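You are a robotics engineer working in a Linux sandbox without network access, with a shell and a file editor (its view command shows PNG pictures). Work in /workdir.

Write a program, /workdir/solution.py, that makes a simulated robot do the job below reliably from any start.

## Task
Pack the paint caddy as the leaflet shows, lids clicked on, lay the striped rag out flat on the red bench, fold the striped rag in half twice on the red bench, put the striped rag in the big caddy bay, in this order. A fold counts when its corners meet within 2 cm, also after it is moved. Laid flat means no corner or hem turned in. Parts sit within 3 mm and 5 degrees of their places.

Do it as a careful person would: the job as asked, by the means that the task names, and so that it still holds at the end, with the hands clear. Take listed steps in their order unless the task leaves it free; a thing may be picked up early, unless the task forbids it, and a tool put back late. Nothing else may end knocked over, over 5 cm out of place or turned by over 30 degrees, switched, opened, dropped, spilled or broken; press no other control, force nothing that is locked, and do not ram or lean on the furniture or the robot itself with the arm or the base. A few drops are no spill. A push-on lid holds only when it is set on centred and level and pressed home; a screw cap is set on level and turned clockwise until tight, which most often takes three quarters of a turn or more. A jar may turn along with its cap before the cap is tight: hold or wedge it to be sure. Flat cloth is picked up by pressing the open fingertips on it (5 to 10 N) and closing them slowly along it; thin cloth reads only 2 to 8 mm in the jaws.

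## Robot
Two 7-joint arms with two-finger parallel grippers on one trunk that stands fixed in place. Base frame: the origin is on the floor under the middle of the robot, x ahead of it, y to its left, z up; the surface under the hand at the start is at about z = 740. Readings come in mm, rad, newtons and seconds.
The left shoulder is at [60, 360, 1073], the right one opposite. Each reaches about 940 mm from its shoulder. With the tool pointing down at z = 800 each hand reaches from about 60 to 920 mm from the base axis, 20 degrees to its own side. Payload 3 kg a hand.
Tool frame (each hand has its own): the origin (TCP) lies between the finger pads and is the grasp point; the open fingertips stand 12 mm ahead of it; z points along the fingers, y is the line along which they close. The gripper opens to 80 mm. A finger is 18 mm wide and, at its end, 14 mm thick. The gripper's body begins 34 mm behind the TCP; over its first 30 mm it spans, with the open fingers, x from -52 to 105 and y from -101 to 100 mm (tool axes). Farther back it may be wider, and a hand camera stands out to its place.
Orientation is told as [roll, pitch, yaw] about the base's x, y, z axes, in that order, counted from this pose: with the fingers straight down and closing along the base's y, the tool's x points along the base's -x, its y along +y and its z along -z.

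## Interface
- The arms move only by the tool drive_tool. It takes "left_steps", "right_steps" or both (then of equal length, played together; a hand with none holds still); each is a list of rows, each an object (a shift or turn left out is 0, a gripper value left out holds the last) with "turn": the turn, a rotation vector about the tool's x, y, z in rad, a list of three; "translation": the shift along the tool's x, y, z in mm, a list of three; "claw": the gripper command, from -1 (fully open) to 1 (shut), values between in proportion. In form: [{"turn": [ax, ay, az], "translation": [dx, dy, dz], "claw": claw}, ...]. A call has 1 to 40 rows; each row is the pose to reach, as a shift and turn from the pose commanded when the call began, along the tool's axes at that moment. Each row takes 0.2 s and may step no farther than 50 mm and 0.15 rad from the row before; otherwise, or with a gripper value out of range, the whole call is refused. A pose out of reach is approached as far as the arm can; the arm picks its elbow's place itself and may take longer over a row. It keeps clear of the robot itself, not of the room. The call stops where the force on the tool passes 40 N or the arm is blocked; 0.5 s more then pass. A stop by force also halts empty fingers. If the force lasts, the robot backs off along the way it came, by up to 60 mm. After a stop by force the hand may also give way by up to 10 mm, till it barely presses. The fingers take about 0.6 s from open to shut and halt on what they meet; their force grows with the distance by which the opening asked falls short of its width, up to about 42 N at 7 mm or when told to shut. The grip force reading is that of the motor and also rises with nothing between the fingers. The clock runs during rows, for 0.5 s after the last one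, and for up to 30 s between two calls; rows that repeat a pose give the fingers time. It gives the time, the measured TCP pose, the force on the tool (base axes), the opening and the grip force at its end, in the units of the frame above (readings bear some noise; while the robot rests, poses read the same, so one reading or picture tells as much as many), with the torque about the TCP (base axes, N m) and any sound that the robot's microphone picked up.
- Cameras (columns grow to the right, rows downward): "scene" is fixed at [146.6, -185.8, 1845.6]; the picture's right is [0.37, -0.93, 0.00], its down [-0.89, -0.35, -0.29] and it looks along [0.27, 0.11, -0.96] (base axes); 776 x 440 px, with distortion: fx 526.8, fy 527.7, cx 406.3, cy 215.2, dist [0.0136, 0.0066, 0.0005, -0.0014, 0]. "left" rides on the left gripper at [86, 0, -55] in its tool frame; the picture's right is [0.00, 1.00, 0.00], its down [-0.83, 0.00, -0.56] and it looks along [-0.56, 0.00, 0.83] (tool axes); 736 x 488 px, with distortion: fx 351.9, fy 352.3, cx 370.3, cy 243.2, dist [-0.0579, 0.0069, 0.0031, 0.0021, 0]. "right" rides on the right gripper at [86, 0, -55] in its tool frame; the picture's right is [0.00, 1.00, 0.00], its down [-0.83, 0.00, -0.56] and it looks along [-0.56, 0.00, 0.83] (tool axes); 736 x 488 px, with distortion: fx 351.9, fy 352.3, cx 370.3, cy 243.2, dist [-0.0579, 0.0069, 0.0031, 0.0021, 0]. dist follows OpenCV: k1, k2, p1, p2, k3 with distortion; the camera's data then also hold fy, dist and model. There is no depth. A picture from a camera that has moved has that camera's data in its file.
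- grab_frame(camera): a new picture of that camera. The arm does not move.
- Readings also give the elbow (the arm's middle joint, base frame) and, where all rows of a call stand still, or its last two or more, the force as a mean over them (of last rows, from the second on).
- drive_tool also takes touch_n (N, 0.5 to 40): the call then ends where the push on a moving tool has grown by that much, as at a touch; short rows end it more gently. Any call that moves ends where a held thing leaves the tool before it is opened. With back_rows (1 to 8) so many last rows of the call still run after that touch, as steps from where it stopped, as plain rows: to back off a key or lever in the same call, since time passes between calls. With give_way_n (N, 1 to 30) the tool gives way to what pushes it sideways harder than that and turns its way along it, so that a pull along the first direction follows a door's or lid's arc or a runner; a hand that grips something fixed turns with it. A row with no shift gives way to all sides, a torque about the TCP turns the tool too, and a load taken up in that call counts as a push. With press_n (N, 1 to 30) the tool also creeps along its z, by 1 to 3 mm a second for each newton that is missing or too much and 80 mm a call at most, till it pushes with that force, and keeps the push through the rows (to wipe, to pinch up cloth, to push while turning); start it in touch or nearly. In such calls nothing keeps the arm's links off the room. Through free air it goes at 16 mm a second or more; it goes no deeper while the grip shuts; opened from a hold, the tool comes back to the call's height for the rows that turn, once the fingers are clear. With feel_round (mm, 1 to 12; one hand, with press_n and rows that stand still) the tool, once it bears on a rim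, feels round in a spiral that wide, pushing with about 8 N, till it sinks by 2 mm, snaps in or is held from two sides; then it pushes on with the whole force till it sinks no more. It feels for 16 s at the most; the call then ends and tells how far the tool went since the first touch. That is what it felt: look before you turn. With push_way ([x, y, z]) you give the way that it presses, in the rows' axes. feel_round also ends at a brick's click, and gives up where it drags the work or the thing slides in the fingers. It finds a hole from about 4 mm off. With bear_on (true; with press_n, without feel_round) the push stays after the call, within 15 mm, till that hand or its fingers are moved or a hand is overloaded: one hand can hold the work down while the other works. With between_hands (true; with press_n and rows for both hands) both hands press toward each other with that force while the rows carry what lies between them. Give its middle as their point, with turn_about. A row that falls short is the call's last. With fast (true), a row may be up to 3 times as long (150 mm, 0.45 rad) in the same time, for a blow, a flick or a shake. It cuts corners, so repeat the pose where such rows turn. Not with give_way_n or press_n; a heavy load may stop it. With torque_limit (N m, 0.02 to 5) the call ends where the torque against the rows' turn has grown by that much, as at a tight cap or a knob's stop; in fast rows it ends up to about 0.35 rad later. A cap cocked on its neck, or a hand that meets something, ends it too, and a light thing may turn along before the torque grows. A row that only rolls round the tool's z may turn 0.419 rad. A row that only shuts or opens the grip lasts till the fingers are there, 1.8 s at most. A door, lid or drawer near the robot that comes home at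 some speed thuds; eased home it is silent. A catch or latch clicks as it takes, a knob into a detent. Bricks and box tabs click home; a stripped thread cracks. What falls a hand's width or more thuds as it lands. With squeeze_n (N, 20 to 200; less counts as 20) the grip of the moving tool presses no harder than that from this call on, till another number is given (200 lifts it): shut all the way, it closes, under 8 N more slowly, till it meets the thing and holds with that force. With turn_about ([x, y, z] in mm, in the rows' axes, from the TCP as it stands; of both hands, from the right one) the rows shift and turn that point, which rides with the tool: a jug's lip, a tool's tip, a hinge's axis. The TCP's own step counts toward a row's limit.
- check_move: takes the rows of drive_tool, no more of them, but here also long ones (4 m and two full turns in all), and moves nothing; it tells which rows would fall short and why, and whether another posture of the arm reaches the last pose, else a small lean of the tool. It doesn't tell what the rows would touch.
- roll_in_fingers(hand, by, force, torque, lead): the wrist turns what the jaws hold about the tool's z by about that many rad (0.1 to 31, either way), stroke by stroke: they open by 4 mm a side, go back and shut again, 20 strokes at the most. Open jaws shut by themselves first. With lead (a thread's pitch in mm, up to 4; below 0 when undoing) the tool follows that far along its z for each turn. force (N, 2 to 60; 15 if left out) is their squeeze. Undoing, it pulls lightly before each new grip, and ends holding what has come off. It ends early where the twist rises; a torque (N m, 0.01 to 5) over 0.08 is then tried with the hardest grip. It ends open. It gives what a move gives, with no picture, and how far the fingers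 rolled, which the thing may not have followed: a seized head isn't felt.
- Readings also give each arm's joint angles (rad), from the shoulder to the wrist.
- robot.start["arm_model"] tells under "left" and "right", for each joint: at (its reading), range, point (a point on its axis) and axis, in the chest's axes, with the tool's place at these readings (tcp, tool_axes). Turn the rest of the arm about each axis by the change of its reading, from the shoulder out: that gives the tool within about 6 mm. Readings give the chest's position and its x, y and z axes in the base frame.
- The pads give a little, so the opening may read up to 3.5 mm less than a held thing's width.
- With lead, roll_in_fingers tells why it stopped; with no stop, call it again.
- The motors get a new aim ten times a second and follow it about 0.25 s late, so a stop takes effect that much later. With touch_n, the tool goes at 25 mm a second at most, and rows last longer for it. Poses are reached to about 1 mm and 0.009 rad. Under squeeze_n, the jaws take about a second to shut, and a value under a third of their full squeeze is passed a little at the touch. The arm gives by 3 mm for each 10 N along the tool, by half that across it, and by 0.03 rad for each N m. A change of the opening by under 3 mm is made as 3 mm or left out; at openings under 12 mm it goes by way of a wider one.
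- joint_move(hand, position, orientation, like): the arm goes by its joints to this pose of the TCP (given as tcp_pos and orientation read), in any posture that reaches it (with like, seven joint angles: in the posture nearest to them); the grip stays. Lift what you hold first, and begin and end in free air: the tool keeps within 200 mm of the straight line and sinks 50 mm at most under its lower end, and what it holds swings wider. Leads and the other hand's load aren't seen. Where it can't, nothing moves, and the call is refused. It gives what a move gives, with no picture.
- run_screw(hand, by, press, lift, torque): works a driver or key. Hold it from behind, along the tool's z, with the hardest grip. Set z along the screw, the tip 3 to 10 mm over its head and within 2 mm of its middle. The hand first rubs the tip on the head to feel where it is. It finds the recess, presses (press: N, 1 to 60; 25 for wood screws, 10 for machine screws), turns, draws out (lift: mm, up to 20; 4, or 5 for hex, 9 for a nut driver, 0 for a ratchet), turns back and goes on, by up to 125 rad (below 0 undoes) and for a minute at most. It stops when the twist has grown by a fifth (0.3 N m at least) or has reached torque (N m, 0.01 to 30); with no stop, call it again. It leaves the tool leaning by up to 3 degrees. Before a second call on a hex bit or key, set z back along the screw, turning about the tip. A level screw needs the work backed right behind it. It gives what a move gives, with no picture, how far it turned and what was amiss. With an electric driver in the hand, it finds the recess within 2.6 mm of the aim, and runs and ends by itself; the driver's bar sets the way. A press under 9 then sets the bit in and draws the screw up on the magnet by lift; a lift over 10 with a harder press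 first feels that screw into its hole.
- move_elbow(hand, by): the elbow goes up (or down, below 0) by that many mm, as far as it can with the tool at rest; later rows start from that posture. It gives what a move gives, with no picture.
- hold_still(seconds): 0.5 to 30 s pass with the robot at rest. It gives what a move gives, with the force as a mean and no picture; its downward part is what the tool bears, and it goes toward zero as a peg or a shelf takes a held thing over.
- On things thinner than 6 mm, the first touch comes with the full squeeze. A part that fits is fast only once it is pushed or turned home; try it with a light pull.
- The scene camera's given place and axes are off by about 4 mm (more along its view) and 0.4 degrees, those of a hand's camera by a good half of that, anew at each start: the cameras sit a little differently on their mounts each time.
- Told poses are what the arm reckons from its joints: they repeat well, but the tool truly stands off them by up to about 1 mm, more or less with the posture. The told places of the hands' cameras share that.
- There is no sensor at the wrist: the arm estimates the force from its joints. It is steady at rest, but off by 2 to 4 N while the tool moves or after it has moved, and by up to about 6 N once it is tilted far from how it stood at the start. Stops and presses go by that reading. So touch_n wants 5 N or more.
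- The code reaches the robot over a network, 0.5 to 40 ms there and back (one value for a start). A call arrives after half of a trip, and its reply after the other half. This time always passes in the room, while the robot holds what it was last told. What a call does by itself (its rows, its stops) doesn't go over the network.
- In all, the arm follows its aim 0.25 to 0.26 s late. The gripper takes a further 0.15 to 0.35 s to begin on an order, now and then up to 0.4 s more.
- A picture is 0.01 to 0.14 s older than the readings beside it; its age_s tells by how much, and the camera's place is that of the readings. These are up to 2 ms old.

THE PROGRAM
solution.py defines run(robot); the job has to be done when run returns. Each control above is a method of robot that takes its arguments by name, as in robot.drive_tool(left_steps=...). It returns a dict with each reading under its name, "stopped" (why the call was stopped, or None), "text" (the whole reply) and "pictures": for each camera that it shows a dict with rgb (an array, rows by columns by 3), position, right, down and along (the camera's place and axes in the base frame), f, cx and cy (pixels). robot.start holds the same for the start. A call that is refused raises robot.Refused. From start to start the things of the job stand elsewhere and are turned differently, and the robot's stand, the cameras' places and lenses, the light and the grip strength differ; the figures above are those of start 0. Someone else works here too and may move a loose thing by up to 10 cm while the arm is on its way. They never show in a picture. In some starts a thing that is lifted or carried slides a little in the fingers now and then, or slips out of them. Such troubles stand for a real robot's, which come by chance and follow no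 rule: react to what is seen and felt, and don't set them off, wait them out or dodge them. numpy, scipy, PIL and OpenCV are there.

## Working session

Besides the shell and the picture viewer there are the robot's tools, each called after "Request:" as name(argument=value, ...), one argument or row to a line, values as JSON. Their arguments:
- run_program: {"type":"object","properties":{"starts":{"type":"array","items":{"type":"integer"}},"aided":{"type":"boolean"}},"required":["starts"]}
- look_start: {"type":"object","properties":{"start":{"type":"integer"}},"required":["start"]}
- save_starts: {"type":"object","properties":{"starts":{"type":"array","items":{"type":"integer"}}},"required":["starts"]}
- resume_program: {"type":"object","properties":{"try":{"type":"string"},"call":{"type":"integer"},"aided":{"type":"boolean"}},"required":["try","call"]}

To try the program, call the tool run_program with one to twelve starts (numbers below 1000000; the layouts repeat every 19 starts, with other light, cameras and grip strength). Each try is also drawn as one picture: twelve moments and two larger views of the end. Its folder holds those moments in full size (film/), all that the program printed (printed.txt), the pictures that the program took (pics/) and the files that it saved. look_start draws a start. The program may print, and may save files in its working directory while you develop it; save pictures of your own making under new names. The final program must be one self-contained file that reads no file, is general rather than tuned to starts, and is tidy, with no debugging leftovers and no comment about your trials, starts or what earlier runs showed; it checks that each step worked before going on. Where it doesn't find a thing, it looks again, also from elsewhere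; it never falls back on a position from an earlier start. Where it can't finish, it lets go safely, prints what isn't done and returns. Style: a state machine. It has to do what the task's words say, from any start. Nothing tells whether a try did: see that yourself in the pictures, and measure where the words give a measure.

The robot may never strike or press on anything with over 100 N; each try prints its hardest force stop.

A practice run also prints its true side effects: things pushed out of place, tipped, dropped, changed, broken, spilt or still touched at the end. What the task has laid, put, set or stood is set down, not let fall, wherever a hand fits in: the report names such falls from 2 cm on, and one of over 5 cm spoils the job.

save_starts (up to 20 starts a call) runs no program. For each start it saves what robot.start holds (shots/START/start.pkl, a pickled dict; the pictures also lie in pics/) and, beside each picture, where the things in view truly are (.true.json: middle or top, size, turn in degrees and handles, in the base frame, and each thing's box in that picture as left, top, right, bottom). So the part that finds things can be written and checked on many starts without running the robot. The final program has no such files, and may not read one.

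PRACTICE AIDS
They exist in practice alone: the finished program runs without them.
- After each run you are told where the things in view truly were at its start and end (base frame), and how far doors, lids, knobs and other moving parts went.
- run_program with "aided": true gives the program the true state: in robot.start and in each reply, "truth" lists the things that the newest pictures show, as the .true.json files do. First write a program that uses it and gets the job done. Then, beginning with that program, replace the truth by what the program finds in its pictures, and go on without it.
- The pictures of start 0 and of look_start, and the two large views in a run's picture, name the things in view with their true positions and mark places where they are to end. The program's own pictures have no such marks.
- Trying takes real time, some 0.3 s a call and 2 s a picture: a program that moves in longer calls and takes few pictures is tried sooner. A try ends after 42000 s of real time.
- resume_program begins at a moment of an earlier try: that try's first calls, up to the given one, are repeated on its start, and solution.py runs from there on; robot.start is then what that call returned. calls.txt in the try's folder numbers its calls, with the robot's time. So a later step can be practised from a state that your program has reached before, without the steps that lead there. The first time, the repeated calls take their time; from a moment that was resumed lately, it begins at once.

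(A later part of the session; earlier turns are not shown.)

```bash
cd /workdir; ls; ls parts dev; wc -l parts/*
```

```text
data
dev
parts
pics
runs
shots
solution.py
start0
view
dev:
45_cloth_031.py.txt
50_rag_023.py.txt
50_rag_026.py.txt
50_rag_031.py.txt
50_rag_032.py.txt
50_rag_033.py.txt
50_rag_034.py.txt
50_rag_tandem.py.txt
base0.py
build.sh
cam.py
colstat.py
ctx.py
cu.py
e1.py
e10.py
e2.py
e3.py
e4.py
e4_016.py
e4_021.py
e5.py
e6.py
e7.py
e8.py
e9.py
ed.py
evalsight.py
fz.py
last.sh
lg.sh
lib.py
mksite.py
mont.py
pm.sh
rl.py
rs.sh
rx.py
s_2.py
s_b.py
s_f1.py
s_fold.py
s_o.py
s_q.py
s_st.py
s_turn.py
s_w.py
site.py.txt
spy.py
summ.py
t2.py
t_a.py
t_cal.py
t_confirm.py
t_dry.py
t_edge.py
t_f2.py
t_feas.py
t_heap.py
t_hem.py
t_hold.py
t_leaf.py
t_mount.py
t_rag.py
t_rag2.py
t_sc.py
t_sc2.py
t_slide.py
t_survey.py
t_z.py
tail.py
v024.py
v031.py
v033.py
v034.py
v041.py
v_cu.py
v_f2.py
v_span.py
v_spread.py
v_st.py
v_stow.py
x7.py

parts:
10_motion.py
20_sight.py
30_cell.py
40_pack.py
45_cloth.py
50_rag.py
90_main.py
   235 parts/10_motion.py
   531 parts/20_sight.py
   283 parts/30_cell.py
   601 parts/40_pack.py
   155 parts/45_cloth.py
   660 parts/50_rag.py
    54 parts/90_main.py
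  2519 total
```

```bash
cd /workdir; cat parts/45_cloth.py
```

```text
# ---------------------------------------------------------------- seeing the rag

RAG_LONG, RAG_SHORT, STRIPE_PITCH = 429.0, 292.0, 47.2
QUADRANTS = np.array([(-1, -1), (1, -1), (1, 1), (-1, 1)])


def tint(colours, channel):
    """How far red outweighs another channel."""
    return (colours[..., 0] - colours[..., channel]) / (colours[..., 0] + colours[..., channel] + 1e-3)


def handy(yaw):
    """Of a frame's yaw and its opposite, the one at which the hands can work on its y axis without crossing."""
    return wrap(yaw + math.pi / 4, math.pi) - math.pi / 4


class Outline:
    """The rag's shape from above: of the cells that look like cloth, the patch with the most stripes."""

    def __init__(self, grid, cloth, blue, shown):
        blobs, count = ndimage.label(ndimage.binary_opening(cloth & shown, np.ones((2, 2))))
        striped = ndimage.sum_labels(blue & (blobs > 0), blobs, np.arange(count + 1)) * grid.cell ** 2
        if striped.max() < 150:
            raise Setback("the rag is not to be seen")
        self.grid = grid
        self.mask = ndimage.binary_fill_holes(blobs == striped.argmax())
        self.blue = blue & self.mask
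        contours = cv2.findContours(self.mask.astype(np.uint8), cv2.RETR_EXTERNAL, cv2.CHAIN_APPROX_NONE)[0]
        cells = tuple(max(contours, key=len)[:, 0, ::-1].T)
        self.points = grid.xy[cells]
        self.cut = ndimage.binary_dilation(~shown, iterations=3)[cells]
        self.middle = grid.xy[self.mask].mean(axis=0)
        self.area = self.mask.sum() * grid.cell ** 2
        slope_x, slope_y = np.gradient(cv2.GaussianBlur(self.blue.astype(np.float32), (0, 0), 1.5))
        self.grain = (slope_x + 1j * slope_y) ** 2

    def corners(self, yaw=None):
        """Where its four straightened sides meet, in the order of QUADRANTS for a frame at about this yaw.

        Without a yaw, the frame's x runs along the longer sides.
        """
        middle, size, degrees = cv2.minAreaRect(self.points.astype(np.float32))
        turn = math.radians(degrees) + (math.pi / 2 if size[0] < size[1] else 0.0)
        turn = handy(turn) if yaw is None else yaw + wrap(turn - yaw, math.pi / 2)
        lines = []
        for angle in turn + np.arange(-2, 2) * math.pi / 2:
            out, along = within(np.array([*middle, angle]), self.points).T
            side = (out > out.max() - 30) & (abs(along) < 0.85 * along.max())
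            slope, offset = least_squares(lambda line: line[0] * along[side] + line[1] - out[side] if side.any() else 0,
                                          (0.0, out.max() - 3), loss="soft_l1").x
            normal = heading(angle) - np.clip(slope, -0.3, 0.3) * heading(angle + math.pi / 2)
            lines.append([*normal, normal @ middle + offset + self.grid.cell / 2])
        meeting = np.stack([lines, np.roll(lines, -1, axis=0)], axis=1)
        return np.linalg.solve(meeting[..., :2], meeting[..., 2:])[..., 0]

    def gaps(self, spots):
        """How far the outline stays from each of these spots."""
        return np.linalg.norm(self.points - spots[:, None], axis=2).min(axis=1)

    def near(self, spot, reach):
        return np.linalg.norm(self.grid.xy - spot, axis=2) < reach

    def inward(self, tip):
        return unit(self.grid.xy[self.mask & self.near(tip, 45)].mean(axis=0) - tip)

    def tips(self):
        """Where the outline comes to a point, those most like a corner first."""
        disc = cv2.getStructuringElement(cv2.MORPH_ELLIPSE, (int(22 / self.grid.cell) * 2 + 1,) * 2).astype(np.float32)
        filled = self.grid.read(cv2.filter2D(self.mask.astype(np.float32), -1, disc / disc.sum()), self.points)
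        pointed = (filled == ndimage.minimum_filter1d(filled, 31, mode="wrap")) & (filled < 0.47)
        pointed &= ~ndimage.maximum_filter1d(self.cut, 9, mode="wrap")
        merit = np.linalg.norm(self.points - self.middle, axis=1) / 1500 - filled
        return self.points[pointed][np.argsort(-merit[pointed])]

    def stripes(self, spot, reach):
        """The direction of the stripes near a spot; they run along the rag's long sides."""
        return heading(np.angle(self.grain[self.near(spot, reach)].sum()) / 2 + math.pi / 2)

    def hems(self, suspect):
        """The long edges that lie open from tip to tip, the cleanest first, and one at a suspect place later.

        Each is given as its right tip, its left tip, and the way it faces along the x of the frame between them.
        A long edge runs with the stripes beside it; with no hem turned in, it also keeps their spacing.
        """
        found, slopes = [], np.arange(-0.2, 0.201, 0.005)
        cells, grain, blue = self.grid.xy[self.mask], self.grain[self.mask], self.blue[self.mask]
        for right, left in itertools.combinations(sorted(self.tips(), key=lambda tip: tip @ (0.35, 1)), 2):
            frame, length = between(right, left), norm(left - right)
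            way = -math.copysign(1, within(frame, self.middle)[0])
            out, along = (within(frame, cells) * (way, 1)).T
            close, beside = (-65 < out) & (out < 0), blue & (-105 < out) & (out < -12)
            if not -95 < length - RAG_LONG < 25 or (close & blue).sum() * self.grid.cell ** 2 < 500 or not beside.any():
                continue
            parallel = (grain[close].sum() * np.exp(-2j * frame[2])).real / abs(grain[close]).sum()
            waves = np.exp(2j * math.pi * (out[beside] + 3 - slopes[:, None] * along[beside]) / STRIPE_PITCH).mean(axis=1)
            best = abs(waves).argmax()
            astray = max(abs(np.angle(waves[best])) * STRIPE_PITCH / math.pi, abs(slopes[best]) * length)
            cost = astray + abs(length - RAG_LONG) / 4 + 8 * (norm(frame[:2] - suspect) < 80)
            if parallel > 0.75:
                found.append((cost - 40 * abs(waves[best]) - 200 * parallel, right, left, way))
        return [hem[1:] for hem in sorted(found, key=lambda hem: hem[0])]

    def wanting(self, right, left, way, corners):
        """Bare spots, or corners, that a flat rag with this long edge would reach, each with its outward way."""
        frame = between(right, left)
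        along = within(frame, self.points)[:, 1]
        frame = subframe(frame, -way * (RAG_SHORT / 2 - 2), (along.max() + along.min()) / 2)
        rim = np.array([spot for spot in patch(-1, 1, -1, 1, 4, 6) if abs(spot).max() == 1])
        spots = placed(frame, rim * (RAG_SHORT / 2 - 3, RAG_LONG - np.ptp(along) / 2))
        bare = (self.gaps(spots) > 9) & ~self.grid.read(self.mask, spots) | corners & (abs(rim).min(axis=1) == 1)
        return [(spot, heading(frame[2] + bearing(np.trunc(side)))) for spot, side in zip(spots[bare], rim[bare])]

    def pattern(self, frame, reach):
        """A pattern, in this frame, by which to find again the part of the outline near the frame's y axis."""
        local = within(frame, self.grid.xy)
        depth = ndimage.distance_transform_edt(self.mask) + ndimage.distance_transform_edt(~self.mask)
        band = (depth * self.grid.cell < 9) & (abs(local[..., 0]) < reach)
        return [(local[band & self.mask][::7], NOT_BARE, 1.0), (local[band & ~self.mask][::7], votes(BARE), 1.0)]


def side_lengths(corners):
    """Lengths of the two sides along x, and of the two along y."""
    return np.linalg.norm(np.roll(corners, -1, axis=0) - corners, axis=1).reshape(2, 2).T


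def between(right, left):
    """The frame midway between two spots whose y axis runs from the first to the second."""
    return np.array([*(right + left)[:2] / 2, wrap(bearing(left - right) - math.pi / 2)])


def subframe(frame, x, y, yaw=0.0):
    return np.array([*placed(frame, (x, y)), frame[2] + yaw])


def rag_on_bench(site, views):
    grid = Grid(site.bench, 640, 2.0)
    cells = grid.level(BENCH_Z + 3)
    seen = np.array([view.classes_at(cells) for view in views])
    redness = np.array([tint(view.colours_at(cells), 1) for view in views])
    shown = (seen != HIDDEN) & site.on_bench(cells, 8)
    if not np.isin(seen[shown], BARE).any():
        raise Setback("the bench is not to be seen")
    bare = shown & (redness > 0.58 * np.median(redness[shown & np.isin(seen, BARE)]))
    return Outline(grid, ~bare.any(axis=0), (seen == BLUE).any(axis=0), shown.any(axis=0))


def rag_in_bay(site, view):
    grid = Grid(placed(site.caddy, BAY_MIDDLE), 260, 1.5)
    cells = grid.level(CADDY_FLOOR + 5)
    seen, warmth = view.classes_at(cells), tint(view.colours_at(cells), 2)
    rim = placed(site.caddy, [[at(BAY_MIDDLE + xy, CADDY_TOP) for xy in border(*(BAY_HALF + 3), 20)]])
    shown = (seen != HIDDEN) & (within(site.caddy, grid.xy)[..., 1] > BAY_MIDDLE[1] - BAY_HALF[1] - 10)
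    return Outline(grid, warmth < 0.72 * np.median(tint(view.colours_at(rim), 2)), seen == BLUE, shown)
```

```bash
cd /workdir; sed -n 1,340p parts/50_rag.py
```

```text
# ---------------------------------------------------------------- handling the rag
# Work with both hands is planned in a frame that has the left hand on its +y side. A lane is such a frame on
# free bench; a path lists (distance still to go along its x, height of the hands, roll of the hands).

PINCH_Z, CLEAR_Z = BENCH_Z + 19, BENCH_Z + 290
PINCH_FORCE, HEM_OPENING = 8.0, 40.0
TRAIL_PATH = [(550, 1255, 0), (490, 1230, 0), (90, 830, 0), (0, 800, 0)]
SPAN_PATH = [(300, 1020, 0), (280, 990, 0), (80, 800, 0), (0, 765, 0)]
# The cloth keeps a sharp bend, so the hands let a hem go while they still hold it up, rolled in line with it.
HEM_Z, HEM_ROLL = BENCH_Z + 56, 0.6
HEM_EXIT = (-26, HEM_Z + 60, HEM_ROLL)
# Into the bay: (y of the crease in the caddy's frame, height, roll of the hand).
STOW_PATH = [(280, 762, 0.0), (230, 790, -0.25), (175, 815, -0.45), (105, 815, -0.45), (47, 790, -0.25), (-1, 774, -0.3)]
SPREAD_PATH = [(330, BENCH_Z + 305, 0), (285, BENCH_Z + 275, 0), (90, HEM_Z + 20, 0.3), (10, HEM_Z, HEM_ROLL)]
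# By the number of folds made: the least and the most that the outline's sides may measure along x and y,
# and how far it may stay from the corners of its straightened sides.
NEAT_SIZES = np.array([[(420, 283), (446, 306)], [(283, 206), (309, 228)], [(138, 205), (166, 232)]])
NEAT_GAPS = (12.0, 17.0, 17.0)
# For either fold: the fingers' distance from the sides, the hands' tilts to try, and the aim's offset.
FOLD_INSETS, FOLD_TILTS, FOLD_OFFSETS = (32.0, 25.0), ((0.02, 0.04), (0.045, 0.06, 0.08)), ((6.0, -3.0), (9.0, 4.0))
FOLD_OPENING, FOLD_HOLD = 46.0, 36.0
# Grips to try on the last crease: the inner finger's distance from it, the opening, the tilt, the least width held.
CREASE_GRIPS = ((18.0, 32.0, 0.11, 3.0), (40.0, 50.0, 0.06, 0.7), (50.0, 60.0, 0.06, 0.7))


def first_of(choices):
    return next(filter(None, choices), {})


def pair(gap, lean=0.0):
    """Both hands back to back on a frame's y axis, closing along its x."""
    return {hand: (np.array([0, SIDE[hand] * gap / 2, 0]), attitude(-SIDE[hand] * math.pi / 2, -lean)) for hand in HANDS}


def alone(hand, roll=0.0):
    """One hand at a frame's origin, closing along its y."""
    return {hand: (np.zeros(3), attitude(0.0, 0.0, roll))}


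def shifted(poses, frame, shift):
    """Poses of hands, given in a frame and shifted in it, in the base frame."""
    return {hand: (placed(frame, place + shift), turned(UP * frame[2]) @ axes) for hand, (place, axes) in poses.items()}


def leeway(place):
    """How far a hand may lean to gain reach; the higher it is, the farther."""
    return np.interp(place[2] - BENCH_Z, (28, 38, 55, 190, 310, 400), (0.0, 0.2, 0.3, 0.45, 0.55, 0.95))


def eased(hand, place, axes):
    """Above the bench, a hand leans away from its shoulder, or toward it, if it needs to for its reach."""
    hinge = unit(np.cross(place - SHOULDER[hand], UP))
    for _ in range(round(leeway(place) / 0.025)):
        span = stretch(hand, place, axes)
        axes = turned(0.025 * np.sign(span - np.clip(span, WRIST_NEAR + 10, WRIST_FAR - 10)) * hinge) @ axes
    return place, axes


def tilted(poses, inward, angle):
    """Poses at an edge of the cloth, rolled so that the outer finger, which has none under it, nears the bench."""
    return {hand: (place, turned(angle * np.cross(at(inward, 0), UP)) @ axes) for hand, (place, axes) in poses.items()}


def widened(grips, gain):
    return {hand: (place + (0, SIDE[hand] * gain / 2, 0), axes) for hand, (place, axes) in grips.items()}


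def along(grips, lane, way, path):
    """The stations of hands that follow a path on a lane, this way along its x."""
    return [shifted({hand: (place, turned([0, way * roll, 0]) @ axes) for hand, (place, axes) in grips.items()},
                    lane, (-way * togo, 0, z)) for togo, z, roll in path]


def fold_path(half, roll):
    """Over a crease and down at a slant, so that the flap hangs straight; only the last bit draws it taut."""
    slant = [(togo, BENCH_Z + togo - 10, share * roll) for togo, share in ((half, 0), (0.62 * half, 0), (56, 0.6))]
    return [(1.5 * half, BENCH_Z + 0.8 * half, 0), *slant, (21, BENCH_Z + 38, roll)]


def last_roll(grips, lane):
    """How far the wrists can roll as the hands end a fold on this lane."""
    for roll in (0.5, 0.4, 0.3, 0.2):
        poses = along(grips, lane, -1, [(-9, BENCH_Z + 46, roll)])[0]
        if all(wrist_bend(hand, *pose) > LEAST_BEND for hand, pose in poses.items()):
            break
    return roll


class Folder:
    """The states that lay the rag out flat, fold it twice and put it in the big bay."""

    def __init__(self, site):
        self.site, self.arms = site, site.arms
        self.spot = self.outline = self.corners = self.yaw = None
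        self.tips, self.strokes = [], []
        self.held_at, self.smoothed = np.zeros(2), 0
        self.hangs = self.short_hangs = self.misses = self.spreads = self.slides = self.folds = self.done = 0

    # -- looking

    def blanked(self, hand, view):
        """A hand's picture without the caddy, the leaflet and the other arm."""
        self.site.hide_caddy(view)
        self.site.hide_leaflet(view)
        place, axes = self.arms.pose(OTHER[hand])
        hull = place + HAND_HULL @ axes.T
        view.hide(hull)
        view.hide(np.vstack([hull[-4:], hull[-4:] - hull[-4:].mean(axis=0) + self.arms.reading[OTHER[hand] + "_elbow"]]))
        return view

    def see(self, hand, spot, distance):
        """The rag's outline near a spot; where part of it is out of sight, the hand looks again from elsewhere."""
        views = []
        for yaw in (0.0, 0.6, -0.6):
            target = at(spot + 0.2 * distance * heading(yaw), BENCH_Z)
            views.append(self.blanked(hand, self.site.look_at(hand, target, distance, attitude(yaw, 0.5))))
            self.outline = rag_on_bench(self.site, views)
            spot = self.spot = self.outline.middle
            if self.site.busy or not self.outline.cut.any():
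                break
        return self.outline

    # -- planning and moving

    def can_pinch(self, poses):
        points = self.site.obstacles()
        return all(in_reach(hand, place, axes, 4) and clearance(place, axes, 46, points) > 2
                   for hand, (place, axes) in poses.items())

    def pinch_pose(self, hand, spot, yaw, leans=(0.0, 0.15, -0.15, 0.3, -0.3, -0.45)):
        """A hand and its pose for a pinch at a spot, with the first of these leans that will do; else nothing."""
        choices = ({hand: (at(spot, PINCH_Z), attitude(yaw, -lean))} for lean in leans)
        return first_of(filter(self.can_pinch, choices))

    def fold_poses(self, frame, length):
        """Poses for both hands near the ends of an edge that lies on a frame's y axis and faces its x, or None."""
        poses = {}
        for hand in HANDS:
            spot = placed(frame, (FOLD_OPENING / 2 - FOLD_HOLD, SIDE[hand] * (length / 2 - FOLD_INSETS[self.folds])))
            leans = (0.27, 0.35, 0.15, 0.05) if hand == "right" else (0.2, 0.3) if self.folds else (0.2, 0.1, 0.0)
            poses.update(self.pinch_pose(hand, spot, frame[2] - SIDE[hand] * math.pi / 2, leans))
        return poses if len(poses) == 2 else None

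    def lane(self, footprint, stations, later, yaws, spots=None):
        """The cost of the best frame, if any, where a footprint lies free and the hands reach; and that frame.

        Room for the stations of later work, the first of the yaws and a place in line with the bay are preferred.
        """
        site = self.site
        spots = Grid(site.bench, 640, 10.0).xy.reshape(-1, 2) if spots is None else spots
        spots = np.pad(spots[site.room(spots) > 0], ((0, 0), (0, 1)))
        best, least = None, np.inf
        for yaw in yaws:
            turn = np.array([0, 0, yaw])
            covered = spots[:, None, :2] + placed(turn, footprint)
            margins = [site.room(covered).min(axis=1) - 2]
            musts = margins[:]
            for hand, (place, axes) in [pose for poses in stations + later for pose in shifted(poses, turn, 0).items()]:
                span = stretch(hand, spots + place, axes)
                room = site.above_furniture(spots[:, None] + place + HAND_HULL @ axes.T).min(axis=1)
                reach = np.minimum(WRIST_FAR - 4 - span, span - WRIST_NEAR - 15) + 145 * leeway(place)
                bend = 30 + 150 * (wrist_bend(hand, spots + place, axes) - LEAST_BEND)
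                musts.append(np.minimum(reach, room - 2))
                margins.append(np.minimum(musts[-1], bend))
            cost = np.exp(-np.maximum(margins + 2 * margins[:1], -200) / 20).sum(axis=0) + 0.6 * abs(yaw - yaws[0])
            cost += abs(within(site.caddy, covered.mean(axis=1))[:, 0]) / 500 + 3 * np.less(margins, 0).sum(axis=0)
            cost[np.min(musts[:1 + sum(map(len, stations))], axis=0) < 0] = np.inf
            if cost.min(initial=np.inf) < least:
                best, least = np.array([*spots[cost.argmin(), :2], yaw]), cost.min()
        return least, best

    def follow(self, stations, **options):
        return self.arms.travel({hand: [eased(hand, *poses[hand]) for poses in stations]
                                 for hand in stations[0]}, **options)

    def closing_in(self, frame, gap, lean):
        """Stations high over a frame that take the hands from side by side to close together on its y axis."""
        return [shifted(pair(gap + share * (320 - gap), lean), subframe(frame, 0, 0, -share * frame[2]), (0, 0, CLEAR_Z))
                for share in (1.0, 0.75, 0.5, 0.25, 0.0)]

    def approach(self, poses, opening):
        routes = {hand: self.site.way(hand, place + 90 * UP, axes) for hand, (place, axes) in poses.items()}
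        self.arms.travel(routes, opening=opening)

    def close_in(self, frame, gap, lean, opening):
        stations = self.closing_in(frame, gap, lean)
        self.arms.travel({hand: self.site.way(hand, *pose) for hand, pose in stations[0].items()}, opening=opening)
        self.follow(stations[1:])

    def press_on(self, poses, opening, force):
        self.follow([shifted(poses, np.zeros(3), 22 * UP)], opening=opening)
        self.follow([poses], touch_n=10)
        self.arms.jaws(list(poses), [opening] * 3, press_n=force)

    def pinch(self, poses, opening, anchor=(0, 0), check=True):
        """Press the open fingertips on the cloth and close them; a finger on the anchor's side stays where it is."""
        arms = self.arms
        self.press_on(poses, opening, PINCH_FORCE)
        gaps = [opening] * 3 + [*np.linspace(opening, 13, int(opening / 6)), 0, 0, 0, 0]
        lagging = [opening, *gaps[:-4], 6, 6, 6]
        self.site.busy += list(poses)
        arms.play({hand: [(arms.aim[hand][0] + at(anchor, 0) * (opening - lag) / 2, axes, gap)
                          for gap, lag in zip(gaps if any(anchor) else gaps[:-2], lagging)]
                   for hand, (_, axes) in poses.items()}, press_n=PINCH_FORCE)
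        if check:
            self.check_hold()

    def holds(self, hand):
        return 0.7 < self.arms.width(hand) < 25

    def check_hold(self):
        for hand in self.site.busy:
            if not self.holds(hand):
                raise Setback(f"the rag is not in the {hand} hand")

    def grips(self, frame):
        """The poses of the hands that hold the rag, in a frame and without their height."""
        return {hand: (at(within(frame, place), 0), turned(-UP * frame[2]) @ axes)
                for hand, (place, axes) in self.arms.aim.items() if hand in self.site.busy}

    def drape(self, frame, ways, path, size, yaws, rise, later=lambda way: [], span=None):
        """Lift the rag off a frame, turn with it to a free lane, and lay it down along that; gives the lane.

        The lane also suits the stations of later work. With a span, the hands draw the held edge taut first.
        """
        arms, hands = self.arms, self.site.busy
        grips = self.grips(frame)
        slack = span - norm(grips["left"][0] - grips["right"][0]) if span else 0.0
        plans = []
        for rank, way in enumerate(ways):
            footprint = border(size[0] / 2, size[1] / 2, 9) + (way * (20 - size[0] / 2), 0)
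            stations = along(widened(grips, slack), np.zeros(3), way, path + ([HEM_EXIT] if span else []))
            cost, lane = self.lane(footprint, stations, later(way), yaws)
            plans.append((cost + 12 * rank, way, lane, footprint))
        _, way, lane, footprint = min(plans, key=lambda plan: plan[0])
        if lane is None:
            raise Setback("there is no room for the rag on the bench")
        self.spot, self.held_at = placed(lane, footprint.mean(axis=0)), lane[:2]
        start = along(grips, lane, way, path)[0]
        before, after = (angles(hands[0], *poses[hands[0]])[0][0] for poses in (arms.aim, start))
        change = subframe(lane, -way * path[0][0], 0) - frame
        change[2] = after - before + wrap(change[2] - after + before)
        self.follow([shifted(grips, frame + share * change, (0, 0, rise + share * (path[0][1] - rise)))
                     for share in np.arange(6) / 6] + [start], speed=180)
        self.check_hold()
        if span:
            grips = widened(grips, self.pull_taut(slack))
        self.follow(along(grips, lane, way, path[1:]), speed=140)
        self.check_hold()
        return lane

    def pull_taut(self, slack):
        """Draw the hands apart till the edge between them is straight; tells by how much."""
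        arms = self.arms
        before = arms.aim["left"][0] - arms.aim["right"][0]

        def spread(by, **options):
            return self.follow([{hand: (place + SIDE[hand] * unit(before) * by / 2, axes)
                                 for hand, (place, axes) in arms.aim.items()}], **options)

        spread(-8)
        if not spread(max(slack, 0) + 42, speed=10, touch_n=5):
            raise Setback("the rag's edge does not come taut")
        spread(-6)
        return max(norm(arms.aim["left"][0] - arms.aim["right"][0]) - norm(before), 0.0)

    def let_go(self, opening=40, exits=((0, 0, 90),), keep=()):
        arms, hands = self.arms, [hand for hand in self.site.busy if hand not in keep]
        self.site.busy = list(keep)
        arms.jaws(hands, [opening])
        self.follow([{hand: (arms.aim[hand][0] + step, arms.aim[hand][1]) for hand in hands} for step in exits], speed=90)

    def set_aside(self):
        """Put the rag down on free bench from the one hand that holds it."""
        place = self.arms.aim[self.site.busy[0]][0]
        height = max(place[2], BENCH_Z + 240)
        path = [(60, height, 0), (0, BENCH_Z + 45, 0)]
        self.drape(at(place, 0), [-1], path, (260, 400), (0.0, -0.5, 0.5), height)
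        self.let_go(JAW)

    # -- seeing how far the work has come

    def read_rag(self):
        """See how the rag lies, and go on from there."""
        site = self.site
        site.clutter, self.arms.tolerance = np.zeros((0, 3)), 15.0
        if self.spot is None:
            if self.hangs and self.part_in_bay() is not None:
                return State.CHECK_BAY
            views = [self.blanked(hand, view) for hand, view in zip(HANDS, site.overview(self.hangs + 1))]
            self.spot = rag_on_bench(site, views).middle
        self.see("left", self.spot, (470, 340, 290)[self.folds])
        site.retreat()
        neat, hems = self.is_neat(), self.outline.hems(self.held_at)
        share = self.outline.area / (RAG_LONG * RAG_SHORT)
        if hems and share > 0.85 and self.smoothed < (1 if neat else 2):
            self.strokes = self.outline.wanting(*hems[0], corners=not self.smoothed)
            return State.SMOOTH_RAG
        if self.folds == 2 and share < 0.35 and not self.smoothed:
            return State.UNCURL_RAG
        if neat:
            self.done = self.folds + 1
            return (State.FOLD_ONCE, State.FOLD_TWICE, State.STOW_RAG)[self.folds]
        return self.begin_anew(hems)

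    def begin_anew(self, hems):
        """Spread the rag by a long edge if one lies open; else hang it, if it is folded near a loose corner."""
        self.tips = sorted(self.outline.tips(), key=lambda tip: norm(tip - self.corners[3]))[:1] if self.folds else []
        self.short_hangs, self.done, self.folds = 2 * (self.folds == 2), 0, 0
        return State.SPREAD_RAG if self.spreads < 4 and self.take_edge(hems) else State.HANG_RAG

    def is_neat(self):
        """Whether the outline is the oblong that the folds made so far should give."""
        self.corners = self.outline.corners(self.yaw if self.folds else None)
        sides, (least, most) = side_lengths(self.corners), NEAT_SIZES[self.folds]
        return ((least < sides.min(axis=1)).all() and (sides.max(axis=1) < most).all()
                and self.outline.gaps(self.corners).max() < NEAT_GAPS[self.folds]
                and self.outline.area > 0.97 * sides.mean(axis=1).prod())

    def part_in_bay(self):
        """Look into the big bay; gives the middle of what lies in it of the rag, if anything does."""
        site = self.site
        view = site.find_caddy_from_above()
        try:
            self.outline = rag_in_bay(site, view)
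        except Setback:
            return None
        cells = self.outline.grid.xy
        inside = self.outline.mask & (abs(within(site.caddy, cells) - BAY_MIDDLE) < BAY_HALF).all(axis=-1)
        depth = ndimage.distance_transform_edt(inside) * self.outline.grid.cell
        return cells[depth > 0.9 * depth.max()].mean(axis=0) if depth.max() > 20 else None

    # -- laying it flat

    def take_edge(self, hems):
        """Pinch both ends of the first of these long edges that is in reach; false if none is."""
        for right, left, way in hems[:2]:
            yaw, poses = between(right, left)[2], {}
```

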